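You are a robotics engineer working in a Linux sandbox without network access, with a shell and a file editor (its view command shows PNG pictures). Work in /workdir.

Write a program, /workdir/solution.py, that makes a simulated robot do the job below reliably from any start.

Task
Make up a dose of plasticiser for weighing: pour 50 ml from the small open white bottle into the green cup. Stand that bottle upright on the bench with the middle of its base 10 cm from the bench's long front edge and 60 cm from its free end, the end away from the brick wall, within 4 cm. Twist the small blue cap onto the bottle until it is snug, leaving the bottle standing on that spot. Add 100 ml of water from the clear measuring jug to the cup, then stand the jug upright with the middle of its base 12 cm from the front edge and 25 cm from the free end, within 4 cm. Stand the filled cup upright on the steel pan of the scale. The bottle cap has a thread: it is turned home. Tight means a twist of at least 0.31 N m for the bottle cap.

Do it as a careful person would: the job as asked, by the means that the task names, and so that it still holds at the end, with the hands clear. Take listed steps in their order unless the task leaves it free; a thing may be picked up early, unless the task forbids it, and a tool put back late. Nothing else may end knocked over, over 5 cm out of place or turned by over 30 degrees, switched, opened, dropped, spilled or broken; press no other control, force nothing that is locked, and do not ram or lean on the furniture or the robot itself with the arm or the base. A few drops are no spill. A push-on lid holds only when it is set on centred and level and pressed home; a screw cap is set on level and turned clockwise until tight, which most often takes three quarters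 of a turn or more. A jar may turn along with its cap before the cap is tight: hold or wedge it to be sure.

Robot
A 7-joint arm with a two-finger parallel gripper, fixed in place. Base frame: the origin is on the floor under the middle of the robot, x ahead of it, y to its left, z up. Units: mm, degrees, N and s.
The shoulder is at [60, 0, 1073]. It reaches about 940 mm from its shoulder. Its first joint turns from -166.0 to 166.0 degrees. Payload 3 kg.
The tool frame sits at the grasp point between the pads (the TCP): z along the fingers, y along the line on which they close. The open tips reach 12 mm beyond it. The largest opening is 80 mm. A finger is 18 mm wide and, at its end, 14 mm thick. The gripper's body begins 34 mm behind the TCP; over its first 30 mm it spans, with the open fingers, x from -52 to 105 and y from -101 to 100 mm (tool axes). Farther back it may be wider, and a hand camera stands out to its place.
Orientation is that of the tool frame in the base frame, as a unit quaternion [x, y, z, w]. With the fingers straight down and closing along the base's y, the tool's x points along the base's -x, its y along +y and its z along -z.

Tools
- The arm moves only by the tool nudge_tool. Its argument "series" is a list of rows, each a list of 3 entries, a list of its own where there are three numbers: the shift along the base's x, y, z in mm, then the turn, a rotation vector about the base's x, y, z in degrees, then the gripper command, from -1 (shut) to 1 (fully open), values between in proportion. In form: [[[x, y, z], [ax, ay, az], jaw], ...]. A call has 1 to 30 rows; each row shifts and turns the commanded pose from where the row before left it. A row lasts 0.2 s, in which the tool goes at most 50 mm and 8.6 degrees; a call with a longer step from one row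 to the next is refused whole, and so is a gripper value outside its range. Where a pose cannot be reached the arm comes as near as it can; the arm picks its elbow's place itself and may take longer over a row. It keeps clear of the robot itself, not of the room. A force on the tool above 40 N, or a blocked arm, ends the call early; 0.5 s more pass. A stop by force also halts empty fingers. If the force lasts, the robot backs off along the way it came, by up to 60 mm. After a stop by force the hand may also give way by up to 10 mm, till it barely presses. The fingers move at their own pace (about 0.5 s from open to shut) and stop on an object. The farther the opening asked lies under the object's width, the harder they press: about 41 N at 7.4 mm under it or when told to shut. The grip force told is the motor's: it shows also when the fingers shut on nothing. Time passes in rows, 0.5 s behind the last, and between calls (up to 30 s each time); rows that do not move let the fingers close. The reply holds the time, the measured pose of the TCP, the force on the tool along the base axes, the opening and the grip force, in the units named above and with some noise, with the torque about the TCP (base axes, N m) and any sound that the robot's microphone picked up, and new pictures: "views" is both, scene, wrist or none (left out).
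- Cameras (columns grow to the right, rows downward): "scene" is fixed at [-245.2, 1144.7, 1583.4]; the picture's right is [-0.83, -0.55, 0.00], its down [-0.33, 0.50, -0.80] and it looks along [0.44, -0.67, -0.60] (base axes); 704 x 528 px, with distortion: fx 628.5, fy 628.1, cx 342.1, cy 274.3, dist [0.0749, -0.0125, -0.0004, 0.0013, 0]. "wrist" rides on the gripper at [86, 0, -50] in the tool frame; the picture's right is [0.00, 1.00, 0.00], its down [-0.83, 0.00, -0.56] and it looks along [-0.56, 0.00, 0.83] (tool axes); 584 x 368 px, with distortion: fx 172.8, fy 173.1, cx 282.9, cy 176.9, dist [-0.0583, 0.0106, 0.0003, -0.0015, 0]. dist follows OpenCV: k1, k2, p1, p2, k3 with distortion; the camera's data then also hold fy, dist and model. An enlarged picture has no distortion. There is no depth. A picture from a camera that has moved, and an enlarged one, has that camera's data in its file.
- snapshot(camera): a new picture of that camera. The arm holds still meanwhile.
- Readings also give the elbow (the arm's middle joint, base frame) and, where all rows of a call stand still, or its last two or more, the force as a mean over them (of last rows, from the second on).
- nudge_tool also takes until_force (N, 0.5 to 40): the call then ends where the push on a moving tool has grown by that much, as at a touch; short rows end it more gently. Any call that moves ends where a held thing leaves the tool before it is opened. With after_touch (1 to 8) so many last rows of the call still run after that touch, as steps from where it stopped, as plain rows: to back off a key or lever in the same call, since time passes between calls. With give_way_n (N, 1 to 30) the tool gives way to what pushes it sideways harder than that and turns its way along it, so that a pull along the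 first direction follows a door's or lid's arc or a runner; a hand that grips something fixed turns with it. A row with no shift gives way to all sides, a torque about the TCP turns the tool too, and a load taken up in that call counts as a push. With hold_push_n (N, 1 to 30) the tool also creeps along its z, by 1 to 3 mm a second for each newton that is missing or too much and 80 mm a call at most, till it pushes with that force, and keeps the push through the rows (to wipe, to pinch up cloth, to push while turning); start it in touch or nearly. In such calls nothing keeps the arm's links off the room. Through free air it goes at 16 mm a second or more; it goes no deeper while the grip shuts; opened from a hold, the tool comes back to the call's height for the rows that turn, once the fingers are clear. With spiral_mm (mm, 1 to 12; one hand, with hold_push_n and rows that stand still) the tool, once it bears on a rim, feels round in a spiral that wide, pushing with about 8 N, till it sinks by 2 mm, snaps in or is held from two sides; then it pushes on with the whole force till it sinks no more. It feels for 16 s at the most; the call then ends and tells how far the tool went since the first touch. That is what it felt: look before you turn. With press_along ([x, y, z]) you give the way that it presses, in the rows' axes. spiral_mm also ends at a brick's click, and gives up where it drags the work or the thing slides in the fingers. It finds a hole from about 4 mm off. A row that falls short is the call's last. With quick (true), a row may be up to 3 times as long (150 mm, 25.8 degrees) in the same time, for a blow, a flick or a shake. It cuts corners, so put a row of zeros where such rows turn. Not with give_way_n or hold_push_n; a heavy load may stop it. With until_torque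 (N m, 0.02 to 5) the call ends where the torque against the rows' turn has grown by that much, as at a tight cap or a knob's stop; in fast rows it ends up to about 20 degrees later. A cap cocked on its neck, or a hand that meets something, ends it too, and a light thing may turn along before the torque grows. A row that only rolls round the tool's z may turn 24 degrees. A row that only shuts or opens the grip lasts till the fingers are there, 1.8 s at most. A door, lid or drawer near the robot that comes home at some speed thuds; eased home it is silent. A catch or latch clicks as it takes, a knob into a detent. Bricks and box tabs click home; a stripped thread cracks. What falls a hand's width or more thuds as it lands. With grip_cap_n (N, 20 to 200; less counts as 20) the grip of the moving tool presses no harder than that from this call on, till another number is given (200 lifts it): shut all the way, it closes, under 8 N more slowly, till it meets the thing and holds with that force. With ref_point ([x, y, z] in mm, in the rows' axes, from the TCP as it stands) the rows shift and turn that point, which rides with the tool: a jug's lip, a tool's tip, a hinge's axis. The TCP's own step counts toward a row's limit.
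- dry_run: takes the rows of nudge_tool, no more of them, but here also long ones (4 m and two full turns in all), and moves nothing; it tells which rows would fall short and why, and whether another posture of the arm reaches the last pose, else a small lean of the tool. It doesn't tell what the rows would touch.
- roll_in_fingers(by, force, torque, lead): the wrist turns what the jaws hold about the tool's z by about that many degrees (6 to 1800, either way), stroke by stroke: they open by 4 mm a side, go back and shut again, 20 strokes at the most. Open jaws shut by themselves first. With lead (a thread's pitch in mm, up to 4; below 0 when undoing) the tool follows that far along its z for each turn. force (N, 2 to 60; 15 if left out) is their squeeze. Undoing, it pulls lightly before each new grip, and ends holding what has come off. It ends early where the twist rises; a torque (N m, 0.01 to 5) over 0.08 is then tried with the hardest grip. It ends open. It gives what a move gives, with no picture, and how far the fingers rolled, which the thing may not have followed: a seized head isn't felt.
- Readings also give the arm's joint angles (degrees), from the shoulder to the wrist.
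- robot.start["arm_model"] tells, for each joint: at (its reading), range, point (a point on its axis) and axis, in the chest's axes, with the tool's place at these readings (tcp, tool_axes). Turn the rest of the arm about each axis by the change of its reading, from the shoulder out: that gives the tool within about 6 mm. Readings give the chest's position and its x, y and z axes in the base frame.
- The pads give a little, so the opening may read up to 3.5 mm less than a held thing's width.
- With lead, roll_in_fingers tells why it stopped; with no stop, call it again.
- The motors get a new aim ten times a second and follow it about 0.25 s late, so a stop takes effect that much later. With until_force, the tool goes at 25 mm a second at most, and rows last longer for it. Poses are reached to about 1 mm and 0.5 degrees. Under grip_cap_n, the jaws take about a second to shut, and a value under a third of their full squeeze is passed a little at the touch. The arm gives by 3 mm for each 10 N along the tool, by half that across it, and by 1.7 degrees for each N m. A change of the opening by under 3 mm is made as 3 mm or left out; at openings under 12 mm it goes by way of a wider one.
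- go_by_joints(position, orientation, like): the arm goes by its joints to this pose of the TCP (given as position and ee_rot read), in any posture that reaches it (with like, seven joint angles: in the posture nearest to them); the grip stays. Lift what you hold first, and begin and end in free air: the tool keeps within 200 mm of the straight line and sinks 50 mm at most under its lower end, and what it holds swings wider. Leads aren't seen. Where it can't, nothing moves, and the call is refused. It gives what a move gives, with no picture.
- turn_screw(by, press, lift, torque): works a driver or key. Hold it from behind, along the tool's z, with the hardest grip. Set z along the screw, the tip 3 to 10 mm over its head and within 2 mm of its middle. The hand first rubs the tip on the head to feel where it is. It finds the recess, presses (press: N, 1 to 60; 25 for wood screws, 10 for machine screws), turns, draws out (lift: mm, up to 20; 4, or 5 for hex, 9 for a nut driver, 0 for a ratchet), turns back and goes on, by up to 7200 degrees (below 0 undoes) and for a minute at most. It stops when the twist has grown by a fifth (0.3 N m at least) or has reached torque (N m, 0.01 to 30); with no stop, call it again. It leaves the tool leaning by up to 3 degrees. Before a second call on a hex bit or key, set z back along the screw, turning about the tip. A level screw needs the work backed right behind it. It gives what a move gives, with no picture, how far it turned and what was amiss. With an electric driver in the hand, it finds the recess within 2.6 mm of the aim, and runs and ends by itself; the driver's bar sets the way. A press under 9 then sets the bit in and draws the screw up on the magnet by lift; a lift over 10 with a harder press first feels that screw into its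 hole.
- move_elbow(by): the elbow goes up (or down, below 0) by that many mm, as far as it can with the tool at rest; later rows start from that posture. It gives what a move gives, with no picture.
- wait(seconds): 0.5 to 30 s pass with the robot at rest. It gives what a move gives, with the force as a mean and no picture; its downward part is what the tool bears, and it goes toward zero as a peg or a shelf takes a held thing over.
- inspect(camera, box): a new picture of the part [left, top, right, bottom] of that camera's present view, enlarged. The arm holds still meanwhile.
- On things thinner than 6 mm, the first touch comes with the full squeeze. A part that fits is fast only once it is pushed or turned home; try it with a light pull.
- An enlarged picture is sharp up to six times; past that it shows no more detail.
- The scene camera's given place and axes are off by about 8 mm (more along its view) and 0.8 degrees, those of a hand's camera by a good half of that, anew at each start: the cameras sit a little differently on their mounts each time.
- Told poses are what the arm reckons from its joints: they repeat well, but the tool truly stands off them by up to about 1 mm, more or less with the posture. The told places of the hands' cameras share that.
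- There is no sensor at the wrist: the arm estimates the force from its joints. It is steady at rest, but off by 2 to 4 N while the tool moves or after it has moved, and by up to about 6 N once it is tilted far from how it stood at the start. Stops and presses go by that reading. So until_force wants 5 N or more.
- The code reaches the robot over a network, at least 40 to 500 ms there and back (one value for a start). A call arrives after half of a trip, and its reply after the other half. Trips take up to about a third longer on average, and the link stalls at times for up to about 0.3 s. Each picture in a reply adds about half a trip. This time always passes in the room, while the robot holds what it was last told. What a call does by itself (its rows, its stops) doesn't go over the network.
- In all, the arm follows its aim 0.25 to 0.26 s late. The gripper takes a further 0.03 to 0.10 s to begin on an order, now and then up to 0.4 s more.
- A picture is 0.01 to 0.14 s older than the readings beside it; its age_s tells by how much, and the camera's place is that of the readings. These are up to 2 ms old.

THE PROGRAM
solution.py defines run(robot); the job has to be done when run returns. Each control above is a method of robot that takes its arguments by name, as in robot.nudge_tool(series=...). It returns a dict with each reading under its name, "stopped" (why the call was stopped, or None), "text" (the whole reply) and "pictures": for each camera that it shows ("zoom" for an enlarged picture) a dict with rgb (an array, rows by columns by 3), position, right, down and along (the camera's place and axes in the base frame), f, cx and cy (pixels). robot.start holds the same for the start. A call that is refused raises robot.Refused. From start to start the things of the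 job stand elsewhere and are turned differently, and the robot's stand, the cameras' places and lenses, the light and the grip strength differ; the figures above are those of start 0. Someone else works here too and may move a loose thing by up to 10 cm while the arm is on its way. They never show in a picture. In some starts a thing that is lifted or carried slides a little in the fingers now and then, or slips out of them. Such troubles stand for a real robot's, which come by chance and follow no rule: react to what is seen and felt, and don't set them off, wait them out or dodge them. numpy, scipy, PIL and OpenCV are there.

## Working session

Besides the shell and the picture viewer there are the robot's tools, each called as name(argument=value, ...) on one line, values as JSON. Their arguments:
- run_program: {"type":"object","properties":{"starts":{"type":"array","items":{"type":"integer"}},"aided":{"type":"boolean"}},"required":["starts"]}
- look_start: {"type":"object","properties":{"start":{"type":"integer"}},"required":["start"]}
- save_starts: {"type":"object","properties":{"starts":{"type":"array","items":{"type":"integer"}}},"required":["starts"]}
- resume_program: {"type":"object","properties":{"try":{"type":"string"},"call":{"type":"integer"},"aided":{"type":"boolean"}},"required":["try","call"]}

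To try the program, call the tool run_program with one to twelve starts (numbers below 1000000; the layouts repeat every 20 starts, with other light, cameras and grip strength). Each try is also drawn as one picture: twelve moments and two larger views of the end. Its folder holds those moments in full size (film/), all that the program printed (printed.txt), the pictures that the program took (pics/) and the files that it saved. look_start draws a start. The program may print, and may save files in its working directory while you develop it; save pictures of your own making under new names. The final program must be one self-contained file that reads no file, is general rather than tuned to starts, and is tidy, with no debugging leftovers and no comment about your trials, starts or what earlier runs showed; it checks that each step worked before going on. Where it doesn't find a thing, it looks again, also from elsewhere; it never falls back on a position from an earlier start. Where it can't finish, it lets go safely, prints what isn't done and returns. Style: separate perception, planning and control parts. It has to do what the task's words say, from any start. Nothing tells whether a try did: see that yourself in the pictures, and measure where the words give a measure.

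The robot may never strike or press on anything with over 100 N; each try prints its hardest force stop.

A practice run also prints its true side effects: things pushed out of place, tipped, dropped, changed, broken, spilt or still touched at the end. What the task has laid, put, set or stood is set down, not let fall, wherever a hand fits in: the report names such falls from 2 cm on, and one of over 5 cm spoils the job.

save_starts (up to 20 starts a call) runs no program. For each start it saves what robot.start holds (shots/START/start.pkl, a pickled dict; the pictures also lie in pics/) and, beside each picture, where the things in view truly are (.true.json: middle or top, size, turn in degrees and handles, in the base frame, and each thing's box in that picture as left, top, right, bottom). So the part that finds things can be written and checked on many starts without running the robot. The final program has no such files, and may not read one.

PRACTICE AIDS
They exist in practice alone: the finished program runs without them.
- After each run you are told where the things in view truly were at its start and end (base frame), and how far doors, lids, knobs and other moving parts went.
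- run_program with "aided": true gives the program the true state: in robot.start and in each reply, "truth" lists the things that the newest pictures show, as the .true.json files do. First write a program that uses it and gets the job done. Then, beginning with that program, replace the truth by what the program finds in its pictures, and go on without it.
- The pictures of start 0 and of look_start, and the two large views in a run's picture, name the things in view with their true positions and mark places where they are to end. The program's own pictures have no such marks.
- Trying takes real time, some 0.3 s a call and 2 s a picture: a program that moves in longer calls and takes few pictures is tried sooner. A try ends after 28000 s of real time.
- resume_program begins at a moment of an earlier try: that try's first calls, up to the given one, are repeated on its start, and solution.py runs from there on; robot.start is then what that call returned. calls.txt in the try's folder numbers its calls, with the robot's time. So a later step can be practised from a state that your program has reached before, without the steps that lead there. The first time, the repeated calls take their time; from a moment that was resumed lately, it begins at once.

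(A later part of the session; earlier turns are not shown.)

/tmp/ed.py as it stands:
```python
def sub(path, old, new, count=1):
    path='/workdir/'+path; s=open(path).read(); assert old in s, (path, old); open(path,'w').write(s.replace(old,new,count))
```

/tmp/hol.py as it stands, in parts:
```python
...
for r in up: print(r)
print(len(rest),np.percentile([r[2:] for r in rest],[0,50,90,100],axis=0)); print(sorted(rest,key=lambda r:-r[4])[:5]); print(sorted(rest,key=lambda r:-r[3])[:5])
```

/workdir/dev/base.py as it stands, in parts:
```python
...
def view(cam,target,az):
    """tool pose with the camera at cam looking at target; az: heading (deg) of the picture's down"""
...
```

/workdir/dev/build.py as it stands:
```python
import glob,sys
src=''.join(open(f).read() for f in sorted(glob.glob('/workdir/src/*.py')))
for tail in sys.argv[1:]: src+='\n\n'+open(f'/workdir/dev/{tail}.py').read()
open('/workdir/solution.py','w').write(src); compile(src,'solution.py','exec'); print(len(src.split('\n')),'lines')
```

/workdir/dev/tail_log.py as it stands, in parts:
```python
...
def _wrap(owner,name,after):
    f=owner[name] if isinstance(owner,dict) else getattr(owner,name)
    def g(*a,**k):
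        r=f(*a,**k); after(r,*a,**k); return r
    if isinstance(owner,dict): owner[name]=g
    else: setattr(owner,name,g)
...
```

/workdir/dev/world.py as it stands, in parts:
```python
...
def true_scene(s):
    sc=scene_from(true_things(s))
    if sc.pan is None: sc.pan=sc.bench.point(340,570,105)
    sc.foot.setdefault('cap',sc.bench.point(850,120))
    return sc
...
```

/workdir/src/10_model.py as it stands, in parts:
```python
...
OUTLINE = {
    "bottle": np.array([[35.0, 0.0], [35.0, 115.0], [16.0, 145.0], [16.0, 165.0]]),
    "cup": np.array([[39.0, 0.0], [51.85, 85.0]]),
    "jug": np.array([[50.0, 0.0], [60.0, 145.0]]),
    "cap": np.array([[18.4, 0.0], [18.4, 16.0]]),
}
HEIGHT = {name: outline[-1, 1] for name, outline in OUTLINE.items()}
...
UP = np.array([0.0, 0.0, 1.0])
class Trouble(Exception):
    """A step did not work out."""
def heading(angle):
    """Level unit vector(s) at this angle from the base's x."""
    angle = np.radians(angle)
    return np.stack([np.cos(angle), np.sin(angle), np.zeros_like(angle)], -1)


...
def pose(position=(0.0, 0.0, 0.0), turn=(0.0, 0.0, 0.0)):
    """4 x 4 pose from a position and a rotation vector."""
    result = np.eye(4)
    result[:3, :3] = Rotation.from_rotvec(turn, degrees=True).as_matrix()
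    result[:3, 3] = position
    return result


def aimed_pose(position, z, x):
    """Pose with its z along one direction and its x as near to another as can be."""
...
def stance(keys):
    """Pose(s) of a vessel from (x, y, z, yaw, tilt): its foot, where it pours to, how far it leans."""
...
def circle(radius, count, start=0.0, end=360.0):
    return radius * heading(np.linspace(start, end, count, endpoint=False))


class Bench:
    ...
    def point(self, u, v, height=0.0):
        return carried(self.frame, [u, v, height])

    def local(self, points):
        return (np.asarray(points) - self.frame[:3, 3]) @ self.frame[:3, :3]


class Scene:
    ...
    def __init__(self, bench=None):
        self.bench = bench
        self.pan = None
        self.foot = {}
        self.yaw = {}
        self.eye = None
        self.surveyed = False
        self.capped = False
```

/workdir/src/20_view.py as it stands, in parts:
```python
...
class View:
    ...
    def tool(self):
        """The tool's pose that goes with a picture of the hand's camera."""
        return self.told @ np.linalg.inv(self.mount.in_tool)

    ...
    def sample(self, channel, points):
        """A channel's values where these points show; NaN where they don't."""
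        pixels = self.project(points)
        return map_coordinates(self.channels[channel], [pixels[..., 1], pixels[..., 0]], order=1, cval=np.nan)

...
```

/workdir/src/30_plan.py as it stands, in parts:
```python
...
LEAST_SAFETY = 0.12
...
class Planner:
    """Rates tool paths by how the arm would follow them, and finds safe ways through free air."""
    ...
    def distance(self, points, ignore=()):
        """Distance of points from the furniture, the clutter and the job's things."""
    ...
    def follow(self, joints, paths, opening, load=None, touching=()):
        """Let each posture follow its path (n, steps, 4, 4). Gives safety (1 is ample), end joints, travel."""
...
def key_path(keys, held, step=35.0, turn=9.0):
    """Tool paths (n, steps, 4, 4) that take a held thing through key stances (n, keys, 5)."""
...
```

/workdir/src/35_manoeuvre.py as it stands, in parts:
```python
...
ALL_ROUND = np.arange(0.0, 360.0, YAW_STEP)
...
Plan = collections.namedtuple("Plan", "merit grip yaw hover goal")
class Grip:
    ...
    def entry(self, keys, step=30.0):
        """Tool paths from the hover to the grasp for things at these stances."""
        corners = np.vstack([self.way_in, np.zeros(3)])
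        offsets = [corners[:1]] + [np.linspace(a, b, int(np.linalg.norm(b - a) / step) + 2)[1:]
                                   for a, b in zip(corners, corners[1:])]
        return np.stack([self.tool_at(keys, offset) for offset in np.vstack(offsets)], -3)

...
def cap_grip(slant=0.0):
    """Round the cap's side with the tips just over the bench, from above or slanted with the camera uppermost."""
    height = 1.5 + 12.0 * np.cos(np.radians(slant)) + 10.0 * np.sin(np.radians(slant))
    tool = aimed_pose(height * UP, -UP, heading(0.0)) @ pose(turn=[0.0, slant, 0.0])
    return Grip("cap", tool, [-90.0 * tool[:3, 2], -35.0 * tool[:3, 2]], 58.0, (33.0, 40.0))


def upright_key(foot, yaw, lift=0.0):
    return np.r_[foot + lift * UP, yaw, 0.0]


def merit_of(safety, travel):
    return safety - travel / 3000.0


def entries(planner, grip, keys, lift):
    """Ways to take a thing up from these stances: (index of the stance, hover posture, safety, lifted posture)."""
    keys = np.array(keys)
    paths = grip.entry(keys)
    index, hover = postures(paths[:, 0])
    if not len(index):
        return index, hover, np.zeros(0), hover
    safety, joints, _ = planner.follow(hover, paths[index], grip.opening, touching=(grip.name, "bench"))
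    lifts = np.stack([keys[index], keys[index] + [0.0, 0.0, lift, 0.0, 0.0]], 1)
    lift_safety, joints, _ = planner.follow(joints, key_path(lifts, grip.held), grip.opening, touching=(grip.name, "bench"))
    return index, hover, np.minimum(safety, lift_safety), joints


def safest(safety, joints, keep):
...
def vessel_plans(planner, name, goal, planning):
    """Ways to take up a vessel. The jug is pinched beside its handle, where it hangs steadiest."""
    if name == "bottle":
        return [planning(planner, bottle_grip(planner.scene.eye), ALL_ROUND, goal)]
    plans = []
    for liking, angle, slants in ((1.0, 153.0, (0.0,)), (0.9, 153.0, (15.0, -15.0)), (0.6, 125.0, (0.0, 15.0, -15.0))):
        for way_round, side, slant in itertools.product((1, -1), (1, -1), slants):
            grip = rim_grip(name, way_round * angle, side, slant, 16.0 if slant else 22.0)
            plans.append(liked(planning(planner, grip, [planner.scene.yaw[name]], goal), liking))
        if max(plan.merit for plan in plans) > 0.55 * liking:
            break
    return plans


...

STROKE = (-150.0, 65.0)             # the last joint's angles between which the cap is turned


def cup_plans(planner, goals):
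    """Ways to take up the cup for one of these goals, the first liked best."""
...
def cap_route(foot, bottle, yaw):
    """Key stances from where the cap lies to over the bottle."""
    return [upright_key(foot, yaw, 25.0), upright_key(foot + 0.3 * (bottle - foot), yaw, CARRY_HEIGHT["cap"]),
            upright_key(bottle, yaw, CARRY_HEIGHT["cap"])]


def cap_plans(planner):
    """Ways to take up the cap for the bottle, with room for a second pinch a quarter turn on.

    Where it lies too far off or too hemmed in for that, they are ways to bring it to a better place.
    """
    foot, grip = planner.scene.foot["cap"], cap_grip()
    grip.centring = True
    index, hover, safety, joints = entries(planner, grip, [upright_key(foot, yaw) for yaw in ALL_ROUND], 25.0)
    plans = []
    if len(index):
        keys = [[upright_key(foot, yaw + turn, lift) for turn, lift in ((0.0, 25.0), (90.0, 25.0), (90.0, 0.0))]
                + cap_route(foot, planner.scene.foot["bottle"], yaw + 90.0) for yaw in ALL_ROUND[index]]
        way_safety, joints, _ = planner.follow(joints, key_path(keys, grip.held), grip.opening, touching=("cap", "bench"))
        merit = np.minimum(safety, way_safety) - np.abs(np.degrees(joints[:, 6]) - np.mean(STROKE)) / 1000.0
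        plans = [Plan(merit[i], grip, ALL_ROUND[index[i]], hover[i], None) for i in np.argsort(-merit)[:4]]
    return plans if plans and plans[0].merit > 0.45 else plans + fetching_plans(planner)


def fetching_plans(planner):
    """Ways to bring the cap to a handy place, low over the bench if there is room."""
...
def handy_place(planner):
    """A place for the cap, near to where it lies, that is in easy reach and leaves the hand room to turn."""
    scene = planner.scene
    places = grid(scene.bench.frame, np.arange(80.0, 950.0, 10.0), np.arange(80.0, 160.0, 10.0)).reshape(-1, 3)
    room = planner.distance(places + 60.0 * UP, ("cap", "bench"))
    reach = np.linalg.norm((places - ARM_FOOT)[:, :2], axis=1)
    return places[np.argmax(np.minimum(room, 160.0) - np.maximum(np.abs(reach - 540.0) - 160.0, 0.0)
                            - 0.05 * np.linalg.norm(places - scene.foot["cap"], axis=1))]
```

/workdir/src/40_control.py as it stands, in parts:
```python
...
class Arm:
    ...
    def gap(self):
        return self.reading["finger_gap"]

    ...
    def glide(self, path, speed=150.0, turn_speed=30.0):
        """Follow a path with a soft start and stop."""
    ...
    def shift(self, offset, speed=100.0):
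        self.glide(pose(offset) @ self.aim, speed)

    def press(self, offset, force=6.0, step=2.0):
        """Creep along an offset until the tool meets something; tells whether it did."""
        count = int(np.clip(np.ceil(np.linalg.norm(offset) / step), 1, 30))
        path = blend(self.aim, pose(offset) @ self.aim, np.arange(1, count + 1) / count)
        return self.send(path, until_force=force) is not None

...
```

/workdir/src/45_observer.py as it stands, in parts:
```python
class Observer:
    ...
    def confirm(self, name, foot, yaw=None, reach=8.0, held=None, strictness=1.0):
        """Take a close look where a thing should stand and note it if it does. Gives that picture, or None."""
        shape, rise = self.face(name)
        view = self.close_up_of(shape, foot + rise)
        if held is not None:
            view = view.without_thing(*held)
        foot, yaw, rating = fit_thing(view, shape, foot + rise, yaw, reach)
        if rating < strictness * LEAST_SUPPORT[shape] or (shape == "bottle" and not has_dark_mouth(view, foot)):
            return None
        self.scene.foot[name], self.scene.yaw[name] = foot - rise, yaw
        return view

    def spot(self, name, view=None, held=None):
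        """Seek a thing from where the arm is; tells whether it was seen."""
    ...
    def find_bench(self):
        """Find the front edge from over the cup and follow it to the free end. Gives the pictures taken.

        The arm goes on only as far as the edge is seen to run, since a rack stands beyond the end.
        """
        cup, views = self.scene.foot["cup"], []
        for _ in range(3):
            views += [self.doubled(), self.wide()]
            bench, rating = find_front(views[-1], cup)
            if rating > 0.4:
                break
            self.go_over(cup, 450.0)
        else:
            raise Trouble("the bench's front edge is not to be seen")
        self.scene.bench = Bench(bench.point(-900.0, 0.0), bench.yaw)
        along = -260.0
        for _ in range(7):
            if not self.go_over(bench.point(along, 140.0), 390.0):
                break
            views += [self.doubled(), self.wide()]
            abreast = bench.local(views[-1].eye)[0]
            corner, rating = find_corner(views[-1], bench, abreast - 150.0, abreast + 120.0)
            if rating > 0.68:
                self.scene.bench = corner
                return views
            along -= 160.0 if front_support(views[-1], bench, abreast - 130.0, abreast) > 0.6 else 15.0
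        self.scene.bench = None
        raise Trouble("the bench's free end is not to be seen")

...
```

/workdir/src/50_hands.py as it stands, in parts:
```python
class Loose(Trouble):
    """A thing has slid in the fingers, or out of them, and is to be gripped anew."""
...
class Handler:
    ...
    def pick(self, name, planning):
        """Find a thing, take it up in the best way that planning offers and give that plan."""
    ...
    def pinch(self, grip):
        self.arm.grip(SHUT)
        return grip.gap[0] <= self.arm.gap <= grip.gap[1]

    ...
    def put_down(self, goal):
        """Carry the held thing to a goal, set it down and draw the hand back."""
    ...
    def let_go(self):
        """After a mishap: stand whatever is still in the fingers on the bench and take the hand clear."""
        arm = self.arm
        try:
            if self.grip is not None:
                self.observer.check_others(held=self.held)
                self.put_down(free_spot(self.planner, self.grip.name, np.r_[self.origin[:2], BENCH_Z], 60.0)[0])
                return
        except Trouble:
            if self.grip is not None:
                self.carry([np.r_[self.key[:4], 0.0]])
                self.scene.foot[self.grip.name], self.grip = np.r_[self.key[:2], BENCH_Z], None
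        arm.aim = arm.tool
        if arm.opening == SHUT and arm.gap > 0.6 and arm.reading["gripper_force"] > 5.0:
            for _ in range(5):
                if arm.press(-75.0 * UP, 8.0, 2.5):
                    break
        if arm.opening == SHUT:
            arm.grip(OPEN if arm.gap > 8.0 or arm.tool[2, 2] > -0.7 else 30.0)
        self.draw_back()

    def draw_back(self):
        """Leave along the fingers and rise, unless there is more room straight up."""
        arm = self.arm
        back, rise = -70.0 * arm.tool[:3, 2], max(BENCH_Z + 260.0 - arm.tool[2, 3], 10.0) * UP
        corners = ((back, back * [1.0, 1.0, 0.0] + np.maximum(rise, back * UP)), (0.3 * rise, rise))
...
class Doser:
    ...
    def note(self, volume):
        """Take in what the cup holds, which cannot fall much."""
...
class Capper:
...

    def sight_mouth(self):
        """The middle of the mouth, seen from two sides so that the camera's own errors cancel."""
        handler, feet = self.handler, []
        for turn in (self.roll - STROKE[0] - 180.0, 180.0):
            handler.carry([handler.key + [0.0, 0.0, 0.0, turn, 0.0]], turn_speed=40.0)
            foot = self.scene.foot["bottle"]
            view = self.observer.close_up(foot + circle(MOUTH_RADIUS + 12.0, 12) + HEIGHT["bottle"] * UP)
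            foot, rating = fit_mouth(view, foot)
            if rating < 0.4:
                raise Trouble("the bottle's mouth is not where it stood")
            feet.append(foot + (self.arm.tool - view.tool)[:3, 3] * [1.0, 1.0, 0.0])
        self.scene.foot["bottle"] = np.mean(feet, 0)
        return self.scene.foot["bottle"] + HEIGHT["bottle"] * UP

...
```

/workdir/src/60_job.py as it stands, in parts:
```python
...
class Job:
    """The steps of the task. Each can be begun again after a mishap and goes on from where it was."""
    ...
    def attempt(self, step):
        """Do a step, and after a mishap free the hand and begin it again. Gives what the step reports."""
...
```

```bash
cd /workdir && sed -i 's/np.percentile(\[r\[2:\] for r in rest\]/np.nanpercentile([r[2:] for r in rest]/; $ s/$/; print([r for r in rest if not r[2]<.2 or not r[4]<.35])/' /tmp/hol.py && OMP_NUM_THREADS=1 timeout 200 python3 /tmp/hol.py | tail -7 | cut -c1-900; sed -n '/^def key_path/,/^def /p' src/30_plan.py; sed -n '/^def fit_thing/,/^def has_dark/p' src/22_things.py; sed -n 1,60p src/22_things.py
```

```text
156 [[-0.02  -0.2    0.06 ]
 [ 0.03  -0.1    0.13 ]
 [ 0.04  -0.02   0.172]
 [ 0.06   0.01   0.23 ]]
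[('040_start103/pics/042', 0.8, -0.0, -0.11, 0.23), ('040_start103/pics/026', 0.82, 0.04, -0.08, 0.22), ('040_start103/pics/025', 0.83, 0.02, -0.1, 0.21), ('041_start94/pics/025', 0.84, 0.01, -0.14, 0.18), ('040_start87/pics/030', 0.79, 0.02, -0.16, 0.16)]
[('040_start88/pics/195', 0.88, 0.04, -0.0, 0.11), ('041_start104/pics/136', 0.89, 0.04, -0.01, 0.1), ('041_start92/pics/136', 0.9, 0.03, -0.01, 0.08), ('041_start96/pics/141', 0.9, 0.04, -0.02, 0.09), ('040_start90/pics/150', 0.89, 0.04, -0.03, 0.09)]
[('040_start88/pics/042', 0.81, nan, nan, nan), ('040_start88/pics/122', 0.81, nan, nan, nan), ('043_start100/pics/129', 0.81, nan, nan, nan), ('043_start105/pics/024', 0.81, nan, nan, 0.16), ('044_start107/pics/243', 0.81, nan, nan, nan), ('044_start108/pics/042', 0.84, nan, nan, nan), ('044_start108/pics/135', 0.85, nan, nan, nan), ('044_start112/pics/238', 0.8, nan, nan, nan), ('044_start112/pics/389', 0.8, nan, nan, nan), ('044_start112/pics/448', 0.8, nan, nan, nan), ('048_start107/pics/226', 0.81, nan, nan, 0.09), ('048_start108/pics/042', 0.84, nan, nan, nan), ('048_start112/pics/184', 0.8, nan, nan, nan), ('049_start114/pics/024', 0.83, nan, nan, nan), ('049_start115/pics/132', 0.85, nan, nan, nan), ('049_start131/pics/044', 0.82, nan, nan, nan), ('049_start131/pics/081', 0.79, nan, nan, 0.12), ('049_start131/pics/155', 0.84, nan, nan, nan), ('050_start131/pics/044', 0.81, nan, n
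def key_path(keys, held, step=35.0, turn=9.0):
    """Tool paths (n, steps, 4, 4) that take a held thing through key stances (n, keys, 5)."""
    keys = np.asarray(keys, float)
    pieces = []
    for index in range(keys.shape[1] - 1):
        change = keys[:, index + 1] - keys[:, index]
        count = max(np.linalg.norm(change[:, :3], axis=1).max() / step, np.abs(change[:, 3:]).max() / turn)
        shares = np.linspace(0.0, 1.0, int(np.ceil(count + 1e-6)) + 1)[1:, None]
        pieces.append(keys[:, index, None] + shares * change[:, None])
    return stance(np.concatenate(pieces, 1)) @ np.linalg.inv(held)


def load_balls(name, held):
def fit_thing(view, name, foot, yaw=None, reach=6.0):
    """Fit an upright thing near this foot: (foot, yaw, support)."""
    if name == "jug":
        return fit_jug(view.without_green(), foot, yaw, reach)
    key = np.r_[foot, 0.0, 0.0]
    edges = [silhouette(name, view.eye - foot)]
    width = max(1.0, view.doubt, 1.7 * view.grain(foot + HEIGHT[name] * UP))
    key, rating = best_of(lambda keys: support(view, edges, stance(keys), width, 0.5),
                          key, [0.8 * width, 0.8 * width, 0, 0, 0], int(np.ceil(reach / 0.8 / width)), 4)
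    return key[:3], 0.0, rating


def ring_map(view, name, frame, xs, ys):
    """How much each cell of a level grid looks like the foot of this thing."""
    cell = xs[1] - xs[0]
    pad = int(90.0 / cell)
    wide = grid(frame, *[np.arange(-pad, len(each) + pad) * cell + each[0] for each in (xs, ys)])

    def moved(chart, offset):
        column, row = np.round(offset[:2] / cell).astype(int) + pad
        return chart[row:row + len(ys), column:column + len(xs)]

    votes = []
    if name == "jug":
        view = view.without_green()
        for radius, height in ((JUG_RIM[-1, 1], HEIGHT["jug"]), OUTLINE["jug"][0]):
            for angle in np.arange(0.0, 180.0, 12.0):
                chart = view.alignment(wide + height * UP, frame[:3, :3] @ heading(angle + 90.0), 1.2)
                votes += [moved(chart, side * radius * heading(angle)) for side in (-1.0, 1.0)]
    for channel, height, taps, full in RINGS.get(name, ()):
        chart = view.sample(channel, wide + height * UP)
        votes += [np.clip(sum(weight * moved(chart, radius * radial) for radius, weight in taps) / full, -1.0, 1.0)
                  for radial in circle(1.0, 40)]
    return np.nan_to_num(votes).mean(0)


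def likely_feet(view, name, frame, xs, ys, count=3):
    """The best matches for a thing in a region of a level frame, the best first: (foot, yaw, support)."""
    ratings = ring_map(view, name, frame, xs, ys)
    feet = grid(frame, xs, ys)
    found = []
    for _ in range(count):
        foot = feet[np.unravel_index(np.argmax(ratings), ratings.shape)]
        found.append(fit_thing(view, name, foot, reach=12.0))
        ratings = np.where(np.linalg.norm(feet - foot, axis=2) < 30.0, -1.0, ratings)
    return sorted(found, key=lambda each: -each[2])


def has_dark_mouth(view, foot):


# ---- finding the round things

# Rings that give a thing away from above: channel, height, (radius, weight) pairs, the contrast that counts fully.
RINGS = {
    "cup": [("green", 85.0, ((46.0, 1.0), (58.0, -1.0)), 0.3), ("green", 85.0, ((25.0, 1.0), (85.0, -1.0)), 0.3)],
    "cap": [("blue", 16.0, ((14.0, 1.0), (25.0, -1.0)), 0.4)],
    "bottle": [("light", 160.0, ((6.0, -1.0), (16.0, 1.0)), 1.0), ("pale", 115.0, ((31.0, 1.0), (40.0, -1.0)), 0.25)],
}
# The channel in which a thing stands out from its ground, the contrast that counts fully, the height it shows from.
STANDS_OUT = {"cup": ("green", 0.45, 45.0), "cap": ("blue", 0.8, 0.0), "bottle": ("white", 0.3, 0.0)}
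LEAST_SUPPORT = {"cup": 0.5, "cap": 0.55, "bottle": 0.55, "jug": 0.4}
JUG_RIM = np.array([[0, 70.0], [6, 69.3], [12, 66.6], [18, 63.9], [24, 61.5], [30, 60.1], [38, 59.3], [48, 58.9]])
MOUTH_RADIUS = 14.8


def placed(points, frames):
    """Points of a thing with the thing in each of these poses: (poses, points, 3)."""
    return points @ np.swapaxes(frames[:, :3, :3], 1, 2) + frames[:, None, :3, 3]


class Edge:
    """Points along an edge of a thing, and how a channel changes across it."""

    STEP = ((-1.0, 1.0), (1.0, -1.0))
    LINE = ((-1.0, -0.6), (0.0, 1.0), (1.0, -0.4))

    def __init__(self, channel, points, outward, full, taps=STEP, signed=True):
        self.channel, self.points, self.outward = channel, points, outward
        self.full, self.taps, self.signed = full, taps, signed

    def evidence(self, view, frames, width):
        """From -1 to 1 for each point (NaN if unseen), with the thing in each of these poses."""
        contrast = sum(weight * view.sample(self.channel, placed(self.points + offset * width * self.outward, frames))
                       for offset, weight in self.taps)
        return np.tanh((contrast if self.signed else np.abs(contrast)) / self.full * 1.2)


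class Contour:
    """Points along lines of a thing that show by their direction alone, whatever their colour."""

    def __init__(self, lines):
        self.points = np.vstack([(line[1:] + line[:-1]) / 2.0 for line in lines])
        self.tangents = np.vstack([np.diff(line, axis=0) / 4.0 for line in lines])

    def keep(self, chosen):
        self.points, self.tangents = self.points[chosen], self.tangents[chosen]
        return self

    def evidence(self, view, frames, scale):
        return view.alignment(placed(self.points, frames), self.tangents @ np.swapaxes(frames[:, :3, :3], 1, 2), scale)


def support(view, edges, frames, width, shown=0.4):
    """Mean evidence of the edges' visible points, less where under this share of them shows."""
    evidence = np.concatenate([edge.evidence(view, frames, width) for edge in edges], 1)
    return np.nansum(evidence, 1) / np.maximum(np.isfinite(evidence).sum(1), shown * evidence.shape[1])
```

```bash
cd /workdir && python3 - <<'E'
import sys; sys.path.insert(0,'/tmp')
from ed import sub
sub('src/10_model.py','''        self.capped = False
''','''        self.capped = False
        self.upturned = False       # whether the cap lies open side up
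''')
sub('src/22_things.py','''def has_dark_mouth(view, foot):''','''def is_upturned(view, foot):
    """Whether the cap at this foot lies open side up, so that its rim is brighter than what shows within it."""
    rim, within = (view.sample("light", foot + HEIGHT["cap"] * UP + circle(radius, 36)) for radius in (17.2, 14.0))
    return bool(np.mean(rim - within > 0.3) > 0.25)


def has_dark_mouth(view, foot):''')
sub('src/45_observer.py','''        self.scene.foot[name], self.scene.yaw[name] = foot - rise, yaw
''','''        self.scene.foot[name], self.scene.yaw[name] = foot - rise, yaw
        if name == "cap":
            self.scene.upturned = is_upturned(view, foot)
''')
sub('src/35_manoeuvre.py','''STROKE = (-150.0, 65.0)             # the last joint's angles between which the cap is turned
''','''STROKE = (-150.0, 65.0)             # the last joint's angles between which the cap is turned
SWING = (58.0, -25.0)               # the slants between which the hand has room over the bench
SWING_HEIGHT = 32.0
''')
sub('src/35_manoeuvre.py','''def cap_plans(planner):
    """Ways to take up the cap for the bottle, with room for a second pinch a quarter turn on.

    Where it lies too far off or too hemmed in for that, they are ways to bring it to a better place.
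    """
    foot, grip''','''def cap_swing(foot, yaw):
    """Tool poses that swing the cap through nearly a right angle, low over the place where it lay."""
    frame = stance(upright_key(foot, yaw, SWING_HEIGHT))
    return np.array([frame @ aimed_pose([ahead, 0.0, 0.0], -UP, heading(0.0)) @ pose(turn=[0.0, slant, 0.0])
                     for ahead, slant in np.linspace((0.0, SWING[0]), (HEIGHT["cap"], SWING[1]), 11)])


def cap_plans(planner):
    """Ways to take up the cap: for the bottle, or to turn it over.

    Where it lies too far off or too hemmed in for that, they are ways to bring it to a better place.
    """
    plans = turning_plans(planner) if planner.scene.upturned else capping_plans(planner)
    return plans if plans and plans[0].merit > 0.45 else plans + fetching_plans(planner)


def turning_plans(planner):
    """Ways to take up the cap and swing it, rated at the swing's height; where it is set down, little room will do."""
    foot, grip = planner.scene.foot["cap"], cap_grip(SWING[0])
    index, hover, _, _ = entries(planner, grip, [upright_key(foot, yaw) for yaw in ALL_ROUND], 1.0)
    if not len(index):
        return []
    ways_in = grip.entry(np.array([upright_key(foot, yaw, 16.0) for yaw in ALL_ROUND[index]]))
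    swings = np.array([cap_swing(foot, yaw) for yaw in ALL_ROUND[index]])
    paths = np.concatenate([ways_in, swings, pose(90.0 * UP) @ swings[:, -1:]], 1)
    safety, _, travel = planner.follow(hover, paths, grip.opening, touching=("cap", "bench"))
    merit = merit_of(safety, travel)
    return [Plan(merit[i], grip, ALL_ROUND[index[i]], hover[i], None) for i in np.argsort(-merit)[:4] if merit[i] > 0.6]


def capping_plans(planner):
    """Ways to take up the cap for the bottle, with room for a second pinch a quarter turn on."""
    foot, grip''')
sub('src/35_manoeuvre.py','''    plans = []
    if len(index):
        keys = [[upright_key(foot, yaw + turn, lift) for turn, lift in ((0.0, 25.0), (90.0, 25.0), (90.0, 0.0))]
                + cap_route(foot, planner.scene.foot["bottle"], yaw + 90.0) for yaw in ALL_ROUND[index]]
        way_safety, joints, _ = planner.follow(joints, key_path(keys, grip.held), grip.opening, touching=("cap", "bench"))
        merit = np.minimum(safety, way_safety) - np.abs(np.degrees(joints[:, 6]) - np.mean(STROKE)) / 1000.0
        plans = [Plan(merit[i], grip, ALL_ROUND[index[i]], hover[i], None) for i in np.argsort(-merit)[:4]]
    return plans if plans and plans[0].merit > 0.45 else plans + fetching_plans(planner)
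''','''    if not len(index):
        return []
    keys = [[upright_key(foot, yaw + turn, lift) for turn, lift in ((0.0, 25.0), (90.0, 25.0), (90.0, 0.0))]
            + cap_route(foot, planner.scene.foot["bottle"], yaw + 90.0) for yaw in ALL_ROUND[index]]
    way_safety, joints, _ = planner.follow(joints, key_path(keys, grip.held), grip.opening, touching=("cap", "bench"))
    merit = np.minimum(safety, way_safety) - np.abs(np.degrees(joints[:, 6]) - np.mean(STROKE)) / 1000.0
    return [Plan(merit[i], grip, ALL_ROUND[index[i]], hover[i], None) for i in np.argsort(-merit)[:4]]
''')
sub('src/50_hands.py','''        for _ in range(3):
            goal = handler.pick("cap", lambda: cap_plans(self.planner)).goal
            if goal is None:
                break
            handler.put_down(goal)
        else:
            raise Trouble("the cap does not stay in easy reach")
''','''        for _ in range(5):
            plan = handler.pick("cap", lambda: cap_plans(self.planner))
            if plan.grip.centring:
                break
            if plan.goal is None:
                self.turn_over()
            else:
                handler.put_down(plan.goal)
        else:
            raise Trouble("the cap does not come to lie ready")
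''')
sub('src/50_hands.py','''    def sight_mouth(self):''','''    def turn_over(self):
        """Turn the cap over in two swings, standing it on its side for a new grip between them."""
        arm, handler = self.arm, self.handler
        swing = cap_swing(handler.origin, handler.key[3])
        self.scene.foot["cap"], handler.grip = handler.origin + HEIGHT["cap"] * heading(handler.key[3]), None
        self.swing_down(swing)
        arm.glide(swing[::-1], 60.0)
        if arm.press((OUTLINE["cap"][0, 0] - SWING_HEIGHT) * UP, 9.0) or not handler.pinch(self.grip):
            raise Trouble("the cap did not stay on its side")
        self.swing_down(swing)
        arm.shift(90.0 * UP)

    def swing_down(self, swing):
        """Swing the held cap, lower it until it touches the bench and let go, with the fingers still round it."""
        self.arm.glide(swing, 60.0)
        if self.arm.gap < self.grip.gap[0]:
            raise Loose("the cap slipped out of the fingers")
        self.arm.press(-15.0 * UP, 8.0, 1.0)
        self.arm.grip(46.0)

    def sight_mouth(self):''')
E
cat > /tmp/tp.py <<'E'
import sys; sys.path.insert(0,'/workdir/dev')
from world import *
from multiprocessing import Pool
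def one(s):
    sc=true_scene(s); pl=Planner(sc); out=[]; sc.upturned=True; home=sc.foot['cap']
    sc.foot['bottle']=sc.bench.point(600,100)
    for p in (home,sc.bench.point(730,110),sc.bench.point(700,40),sc.bench.point(680,200)):
        sc.foot['cap']=p; P=turning_plans(pl); r=round(float(P[0].merit),2) if P else 0
        if not P:
            g=handy_place(pl); sc.foot['cap']=g; Q=turning_plans(pl); r=(sc.bench.local(g)[:2].round().tolist(),round(float(Q[0].merit),2) if Q else 0)
        out.append(r)
    return s,sc.bench.local(home)[:2].round().tolist(),out
with Pool(2) as p:
    for r in p.map(one,range(20)): print(r)
E
time OMP_NUM_THREADS=1 python3 /tmp/tp.py
```

```text
(0, [850.0, 120.0], [0.84, ([800.0, 110.0], 0.84), ([800.0, 80.0], 0.84), ([800.0, 110.0], 0.84)])
(1, [850.0, 120.0], [0.84, ([800.0, 110.0], 0.84), ([800.0, 80.0], 0.84), ([800.0, 110.0], 0.84)])
(2, [850.0, 120.0], [0.84, ([800.0, 110.0], 0.84), ([800.0, 80.0], 0.85), ([800.0, 130.0], 0.84)])
(3, [850.0, 120.0], [0.61, ([790.0, 80.0], 0.68), ([790.0, 80.0], 0.68), ([790.0, 80.0], 0.68)])
(4, [850.0, 120.0], [([850.0, 90.0], 0.84), ([800.0, 90.0], 0.84), ([800.0, 80.0], 0.83), ([800.0, 90.0], 0.84)])
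(5, [850.0, 120.0], [([830.0, 90.0], 0.84), ([800.0, 90.0], 0.84), ([800.0, 80.0], 0.84), ([800.0, 90.0], 0.84)])
(6, [850.0, 120.0], [0.83, ([800.0, 110.0], 0.83), ([800.0, 80.0], 0.85), ([800.0, 110.0], 0.83)])
(7, [850.0, 120.0], [0.61, ([790.0, 80.0], 0.68), ([790.0, 80.0], 0.68), ([790.0, 80.0], 0.68)])
(8, [850.0, 120.0], [0.84, ([800.0, 110.0], 0.84), ([800.0, 80.0], 0.84), ([800.0, 110.0], 0.84)])
(9, [850.0, 130.0], [0.84, ([800.0, 110.0], 0.83), ([800.0, 80.0], 0.85), ([800.0, 120.0], 0.84)])
(10, [850.0, 120.0], [([840.0, 90.0], 0.84), ([800.0, 90.0], 0.84), ([800.0, 80.0], 0.84), ([800.0, 90.0], 0.84)])
(11, [850.0, 120.0], [0.78, ([800.0, 90.0], 0.83), ([800.0, 80.0], 0.62), ([800.0, 90.0], 0.83)])
(12, [850.0, 120.0], [0.84, ([800.0, 110.0], 0.84), ([800.0, 80.0], 0.84), ([800.0, 110.0], 0.84)])
(13, [850.0, 120.0], [0.84, ([800.0, 110.0], 0.84), ([800.0, 80.0], 0.84), ([800.0, 110.0], 0.84)])
(14, [850.0, 120.0], [0.84, ([800.0, 110.0], 0.84), ([800.0, 80.0], 0.84), ([800.0, 110.0], 0.84)])
(15, [850.0, 120.0], [([850.0, 90.0], 0.61), ([800.0, 90.0], 0), ([800.0, 80.0], 0), ([800.0, 90.0], 0)])
(16, [850.0, 120.0], [0.84, ([800.0, 110.0], 0.84), ([800.0, 80.0], 0.85), ([800.0, 130.0], 0.84)])
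(17, [850.0, 120.0], [0.84, ([800.0, 110.0], 0.84), ([800.0, 80.0], 0.84), ([800.0, 110.0], 0.84)])
(18, [850.0, 120.0], [0.84, ([800.0, 110.0], 0.84), ([800.0, 80.0], 0.7), ([800.0, 110.0], 0.84)])
(19, [850.0, 120.0], [([840.0, 90.0], 0.84), ([800.0, 90.0], 0.84), ([800.0, 80.0], 0.84), ([800.0, 90.0], 0.84)])
real	0m13.293s
user	0m23.764s
sys	0m0.123s
```

```bash
cd /workdir && python3 - <<'E'
import sys; sys.path.insert(0,'/tmp')
from ed import sub
sub('src/35_manoeuvre.py','''    """Ways to take up the cap and swing it, rated at the swing's height; where it is set down, little room will do."""''','''    """Ways to take up the cap and swing it, rated at the swing's height; down at the bench, little room will do."""''')
sub('src/35_manoeuvre.py','''    index, hover, _, _ = entries(planner, grip, [upright_key(foot, yaw) for yaw in ALL_ROUND], 1.0)
''','''    index, hover, low_safety, _ = entries(planner, grip, [upright_key(foot, yaw) for yaw in ALL_ROUND], 1.0)
''')
sub('src/35_manoeuvre.py','''    merit = merit_of(safety, travel)
    return [Plan(merit[i], grip, ALL_ROUND[index[i]], hover[i], None) for i in np.argsort(-merit)[:4] if merit[i] > 0.6]
''','''    merit = np.where(low_safety > LEAST_SAFETY, merit_of(safety, travel), -1.0)
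    return [Plan(merit[i], grip, ALL_ROUND[index[i]], hover[i], None) for i in np.argsort(-merit)[:4] if merit[i] > 0.45]
''')
sub('src/35_manoeuvre.py','''    return places[np.argmax(np.minimum(room, 160.0) - np.maximum(np.abs(reach - 540.0) - 160.0, 0.0)
''','''    return places[np.argmax(np.minimum(room, 200.0 if scene.upturned else 160.0) - np.maximum(np.abs(reach - 540.0) - 160.0, 0.0)
''')
s=open('src/35_manoeuvre.py').read()
s=s.replace('''    room = planner.distance(places + 60.0 * UP, ("cap", "bench"))
''','''    room = np.minimum(planner.distance(places + 60.0 * UP, ("cap", "bench")), 200.0 if scene.upturned else 160.0)
''').replace("np.argmax(np.minimum(room, 200.0 if scene.upturned else 160.0) - np","np.argmax(room - np")
open('src/35_manoeuvre.py','w').write(s)
E
OMP_NUM_THREADS=1 python3 /tmp/tp.py | cut -c1-150 | sed -n '1p;4p;5p;8p;11p;12p;16p;20p'
cat > dev/tail_flip.py <<'E'

def dev_run(robot):
    robot.start=dict(robot.start,pictures={c:robot.snapshot(camera=c)['pictures'][c] for c in ('scene','wrist')})
    job=Job(robot); job.TRIES=2
    def cap():
        t=[x for x in robot.snapshot(camera='wrist').get('truth',[]) if x['name']=='bottle cap']
        robot.snapshot(camera='scene')
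        return t and {k:t[0].get(k) for k in ('centre','tilt')}
    _wrap(Capper,'swing_down',lambda r,c,s: print('swung',c.arm.tool[2,3]-850,c.arm.gap,cap(),'from',s[0][:3,3].round()))
    _wrap(Arm,'press',lambda r,a,o,*x: note('press',o.round(1),r,(a.tool[:3,3]).round(1),a.reading['force']))
    _wrap(_G,'is_upturned',lambda r,v,f: note('upturned',r))
    job.attempt(job.observer.survey)
    print('upturned',job.scene.upturned,cap())
    job.attempt(job.capper.set_on)
    print('seated',cap())
E
python3 dev/build.py tail_flip tail_log
```

```text
(0, [850.0, 120.0], [0.84, ([830.0, 80.0], 0.84), ([830.0, 80.0], 0.84), ([830.0, 80.0], 0.84)])
(3, [850.0, 120.0], [0.61, ([830.0, 80.0], 0.84), ([80.0, 90.0], 0), ([80.0, 90.0], 0)])
(4, [850.0, 120.0], [0.48, ([820.0, 80.0], 0.84), ([820.0, 80.0], 0.84), ([820.0, 80.0], 0.84)])
(7, [850.0, 120.0], [0.61, ([820.0, 80.0], 0.84), ([80.0, 80.0], 0), ([80.0, 80.0], 0)])
(10, [850.0, 120.0], [([840.0, 80.0], 0.84), ([810.0, 80.0], 0.84), ([810.0, 80.0], 0.84), ([810.0, 80.0], 0.84)])
(11, [850.0, 120.0], [0.78, ([810.0, 80.0], 0.71), ([810.0, 80.0], 0.71), ([810.0, 80.0], 0.71)])
(15, [850.0, 120.0], [0.53, ([810.0, 80.0], 0.5), ([810.0, 80.0], 0.5), ([810.0, 80.0], 0.5)])
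(19, [850.0, 120.0], [([840.0, 80.0], 0.84), ([810.0, 80.0], 0.84), ([810.0, 80.0], 0.84), ([810.0, 80.0], 0.84)])
2558 lines
```

resume_program(try="runs/051_start117", call=227, aided=true)

```text
start 117: the program ran to its end; ended at 536 s after 107 calls; force stops 0; side effects: admix bottle/cap is still touched; picture: runs/052_start117/film.png
truly, at the start (base frame, mm): plasticiser bottle middle [535.0, 461.0, 932.0], turned 48.0 degrees; mixing cup middle [280.0, 440.0, 893.0], turned 0.0 degrees; front of the bench top [700.0, 440.0, 850.0], turned 0.0 degrees; measuring jug middle [137.0, 403.0, 922.0], turned -77.0 degrees; bench scale pan top [140.0, 880.0, 955.0], turned 0.0 degrees
truly, at the end (base frame, mm): plasticiser bottle middle [400.0, 408.0, 933.0], turned 87.0 degrees; mixing cup middle [280.0, 440.0, 893.0], turned 0.0 degrees; measuring jug middle [137.0, 403.0, 922.0], turned -77.0 degrees; bench scale pan top [140.0, 880.0, 955.0], turned 0.0 degrees; bottle cap middle [400.0, 408.0, 1013.0], turned 139.0 degrees; mortar dropping middle [400.0, 620.0, 861.0], turned 100.0 degrees; masonry sponge middle [270.0, 620.0, 873.0]; half brick middle [520.0, 655.0, 878.0], turned 8.0 degrees; bench scale tare button middle [200.0, 716.0, 914.0], slid to -0.0 (shut 0.0, open 2.0); scrubbing brush middle [97.0, 620.0, 892.0], turned 2.0 degrees; face brick middle [710.0, 665.0, 878.0], turned -4.0 degrees
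truly, parts that move: bench scale tare button slides from 0 (shut) to 2 (open) mm: -0 at the start, -0 to -0 on the way, -0 at the end; mortar pump slides from 0 (shut) to 35 (open) mm: -0 at the start, -0 to -0 on the way, -0 at the end; power isolator turns from -90 (shut) to 0 (open) degrees: 0 at the start, 0 to 0 on the way, 0 at the end; belt direction switch turns from -40 (shut) to 40 (open) degrees: 40 at the start, 40 to 40 on the way, 40 at the end; start button slides from 0 (shut) to 5 (open) mm: -0 at the start, -0 to -0 on the way, -0 at the end; stop button slides from 0 (shut) to 5 (open) mm: -0 at the start, -0 to -0 on the way, -0 at the end; belt speed dial turns from -60 (shut) to 60 (open) degrees: 0 at the start, 0 to 0 on the way, 0 at the end
upturned True []
swung 26.0 46.6 {'centre': [600.0, 421.0, 869.0], 'tilt': 90} from [602. 412. 882.]
swung 19.399999999999977 45.8 {'centre': [596.0, 423.0, 858.0], 'tilt': 0} from [602. 412. 882.]
seated {'centre': [400.0, 408.0, 1013.0], 'tilt': 0}
```

```bash
cd /workdir && grep -v " fit " runs/052_start117/notes.txt | cut -c1-170
```

```text
28 upturned True
40 STEP None t 436.2
46 upturned True
49 plan ('cap', np.float64(0.84), array([ 0., -0., 16.]), np.float64(120.0))
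51 upturned True
53 upturned True
55 press [-14.8  25.7 -18.5] False [604.6 410.  868.9] [-2.4, -3.4, 3.6]
57 held cap [2.3 1.2 3.4 2.4] 0.46 0.41
58 close cap True 36.6 42.8
60 press [ -0.  -0. -15.] True [594.3 425.6 876. ] [-0.7, -1.7, 0.7]
65 press [ -0.   -0.  -13.6] False [603.5 412.1 869.5] [-2.8, -0.2, -0.8]
68 press [ -0.  -0. -15.] False [594.5 425.4 869.4] [-2.2, -0.3, 5.5]
76 upturned False
80 plan ('cap', np.float64(1.0), array([ 0., -0., 14.]), np.float64(180.0))
82 upturned False
84 upturned False
86 press [  0.   0. -35.] False [597.1 422.3 863.6] [-1.8, 1.1, 1.6]
88 held cap [-0.4 -0.9  1.  -1.1] 0.92 0.52
94 close cap True 37.0 42.9
97 mouth [400.87 408.35] [0.38 0.41] 0.83
99 mouth [400.17 408.09] [-0.32  0.15] 0.76
100 held cap [-1.6  0.  -0.4 -0.2] 0.87 0.86
105 seated 1017.8 [0. 0.]
105 STEP None t 536.2
```

View /workdir/runs/052_start117/film.png

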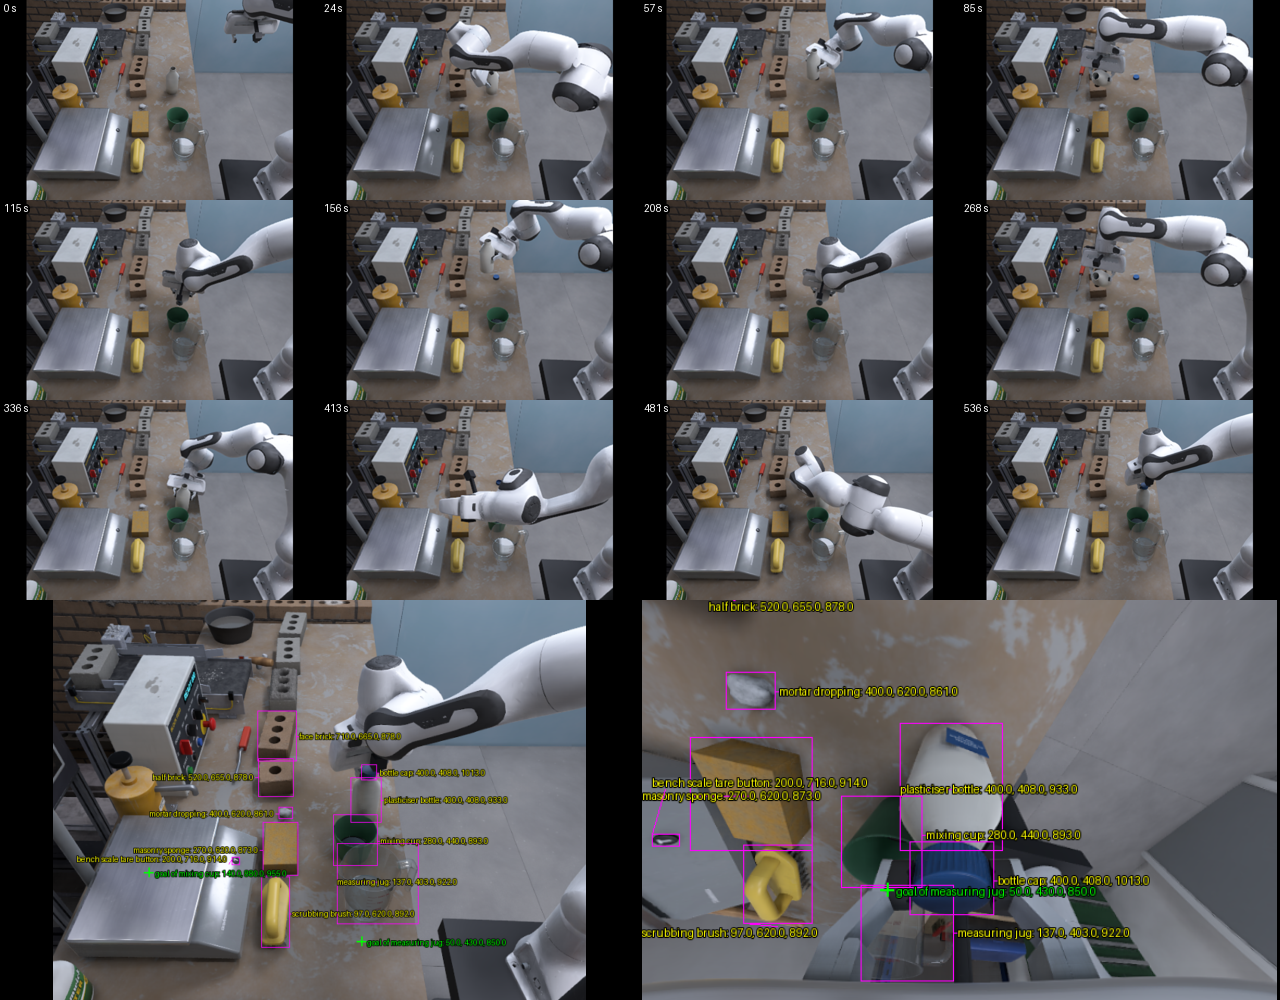

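```bash
cd /workdir && ls . src dev && grep -n "upturned" src/* | head -40
```

```text
.:
dev
pics
runs
shots
solution.py
src
src_bak1
src_bak10
src_bak2
src_bak3
src_bak4
src_bak5
src_bak6
src_bak7
src_bak8
src_bak9
start0

dev:
__pycache__
base.py
build.py
cal.py
data.py
ends.py
geo.py
held_bottle.pkl
held_jug.pkl
heldset.py
hl.py
kin.py
lib.py
m0.npy
mont.py
plot.py
rd.py
replay.py
showlog.py
tail_cal.py
tail_cal2.py
tail_cal3.py
tail_cap.py
tail_cap2.py
tail_flip.py
tail_flow.py
tail_full.py
tail_half.py
tail_log.py
tail_neck.py
tail_neck2.py
tail_pour.py
tail_refuse.py
tail_survey.py
tail_twist.py
verify.py
world.py

src:
10_model.py
20_view.py
22_things.py
24_bench.py
26_close.py
30_plan.py
35_manoeuvre.py
40_control.py
45_observer.py
50_hands.py
60_job.py
src/10_model.py:156:        self.upturned = False       # whether the cap lies open side up
src/22_things.py:205:def is_upturned(view, foot):
src/35_manoeuvre.py:303:    plans = turning_plans(planner) if planner.scene.upturned else capping_plans(planner)
src/35_manoeuvre.py:386:    room = np.minimum(planner.distance(places + 60.0 * UP, ("cap", "bench")), 200.0 if scene.upturned else 160.0)
src/45_observer.py:75:            self.scene.upturned = is_upturned(view, foot)
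```

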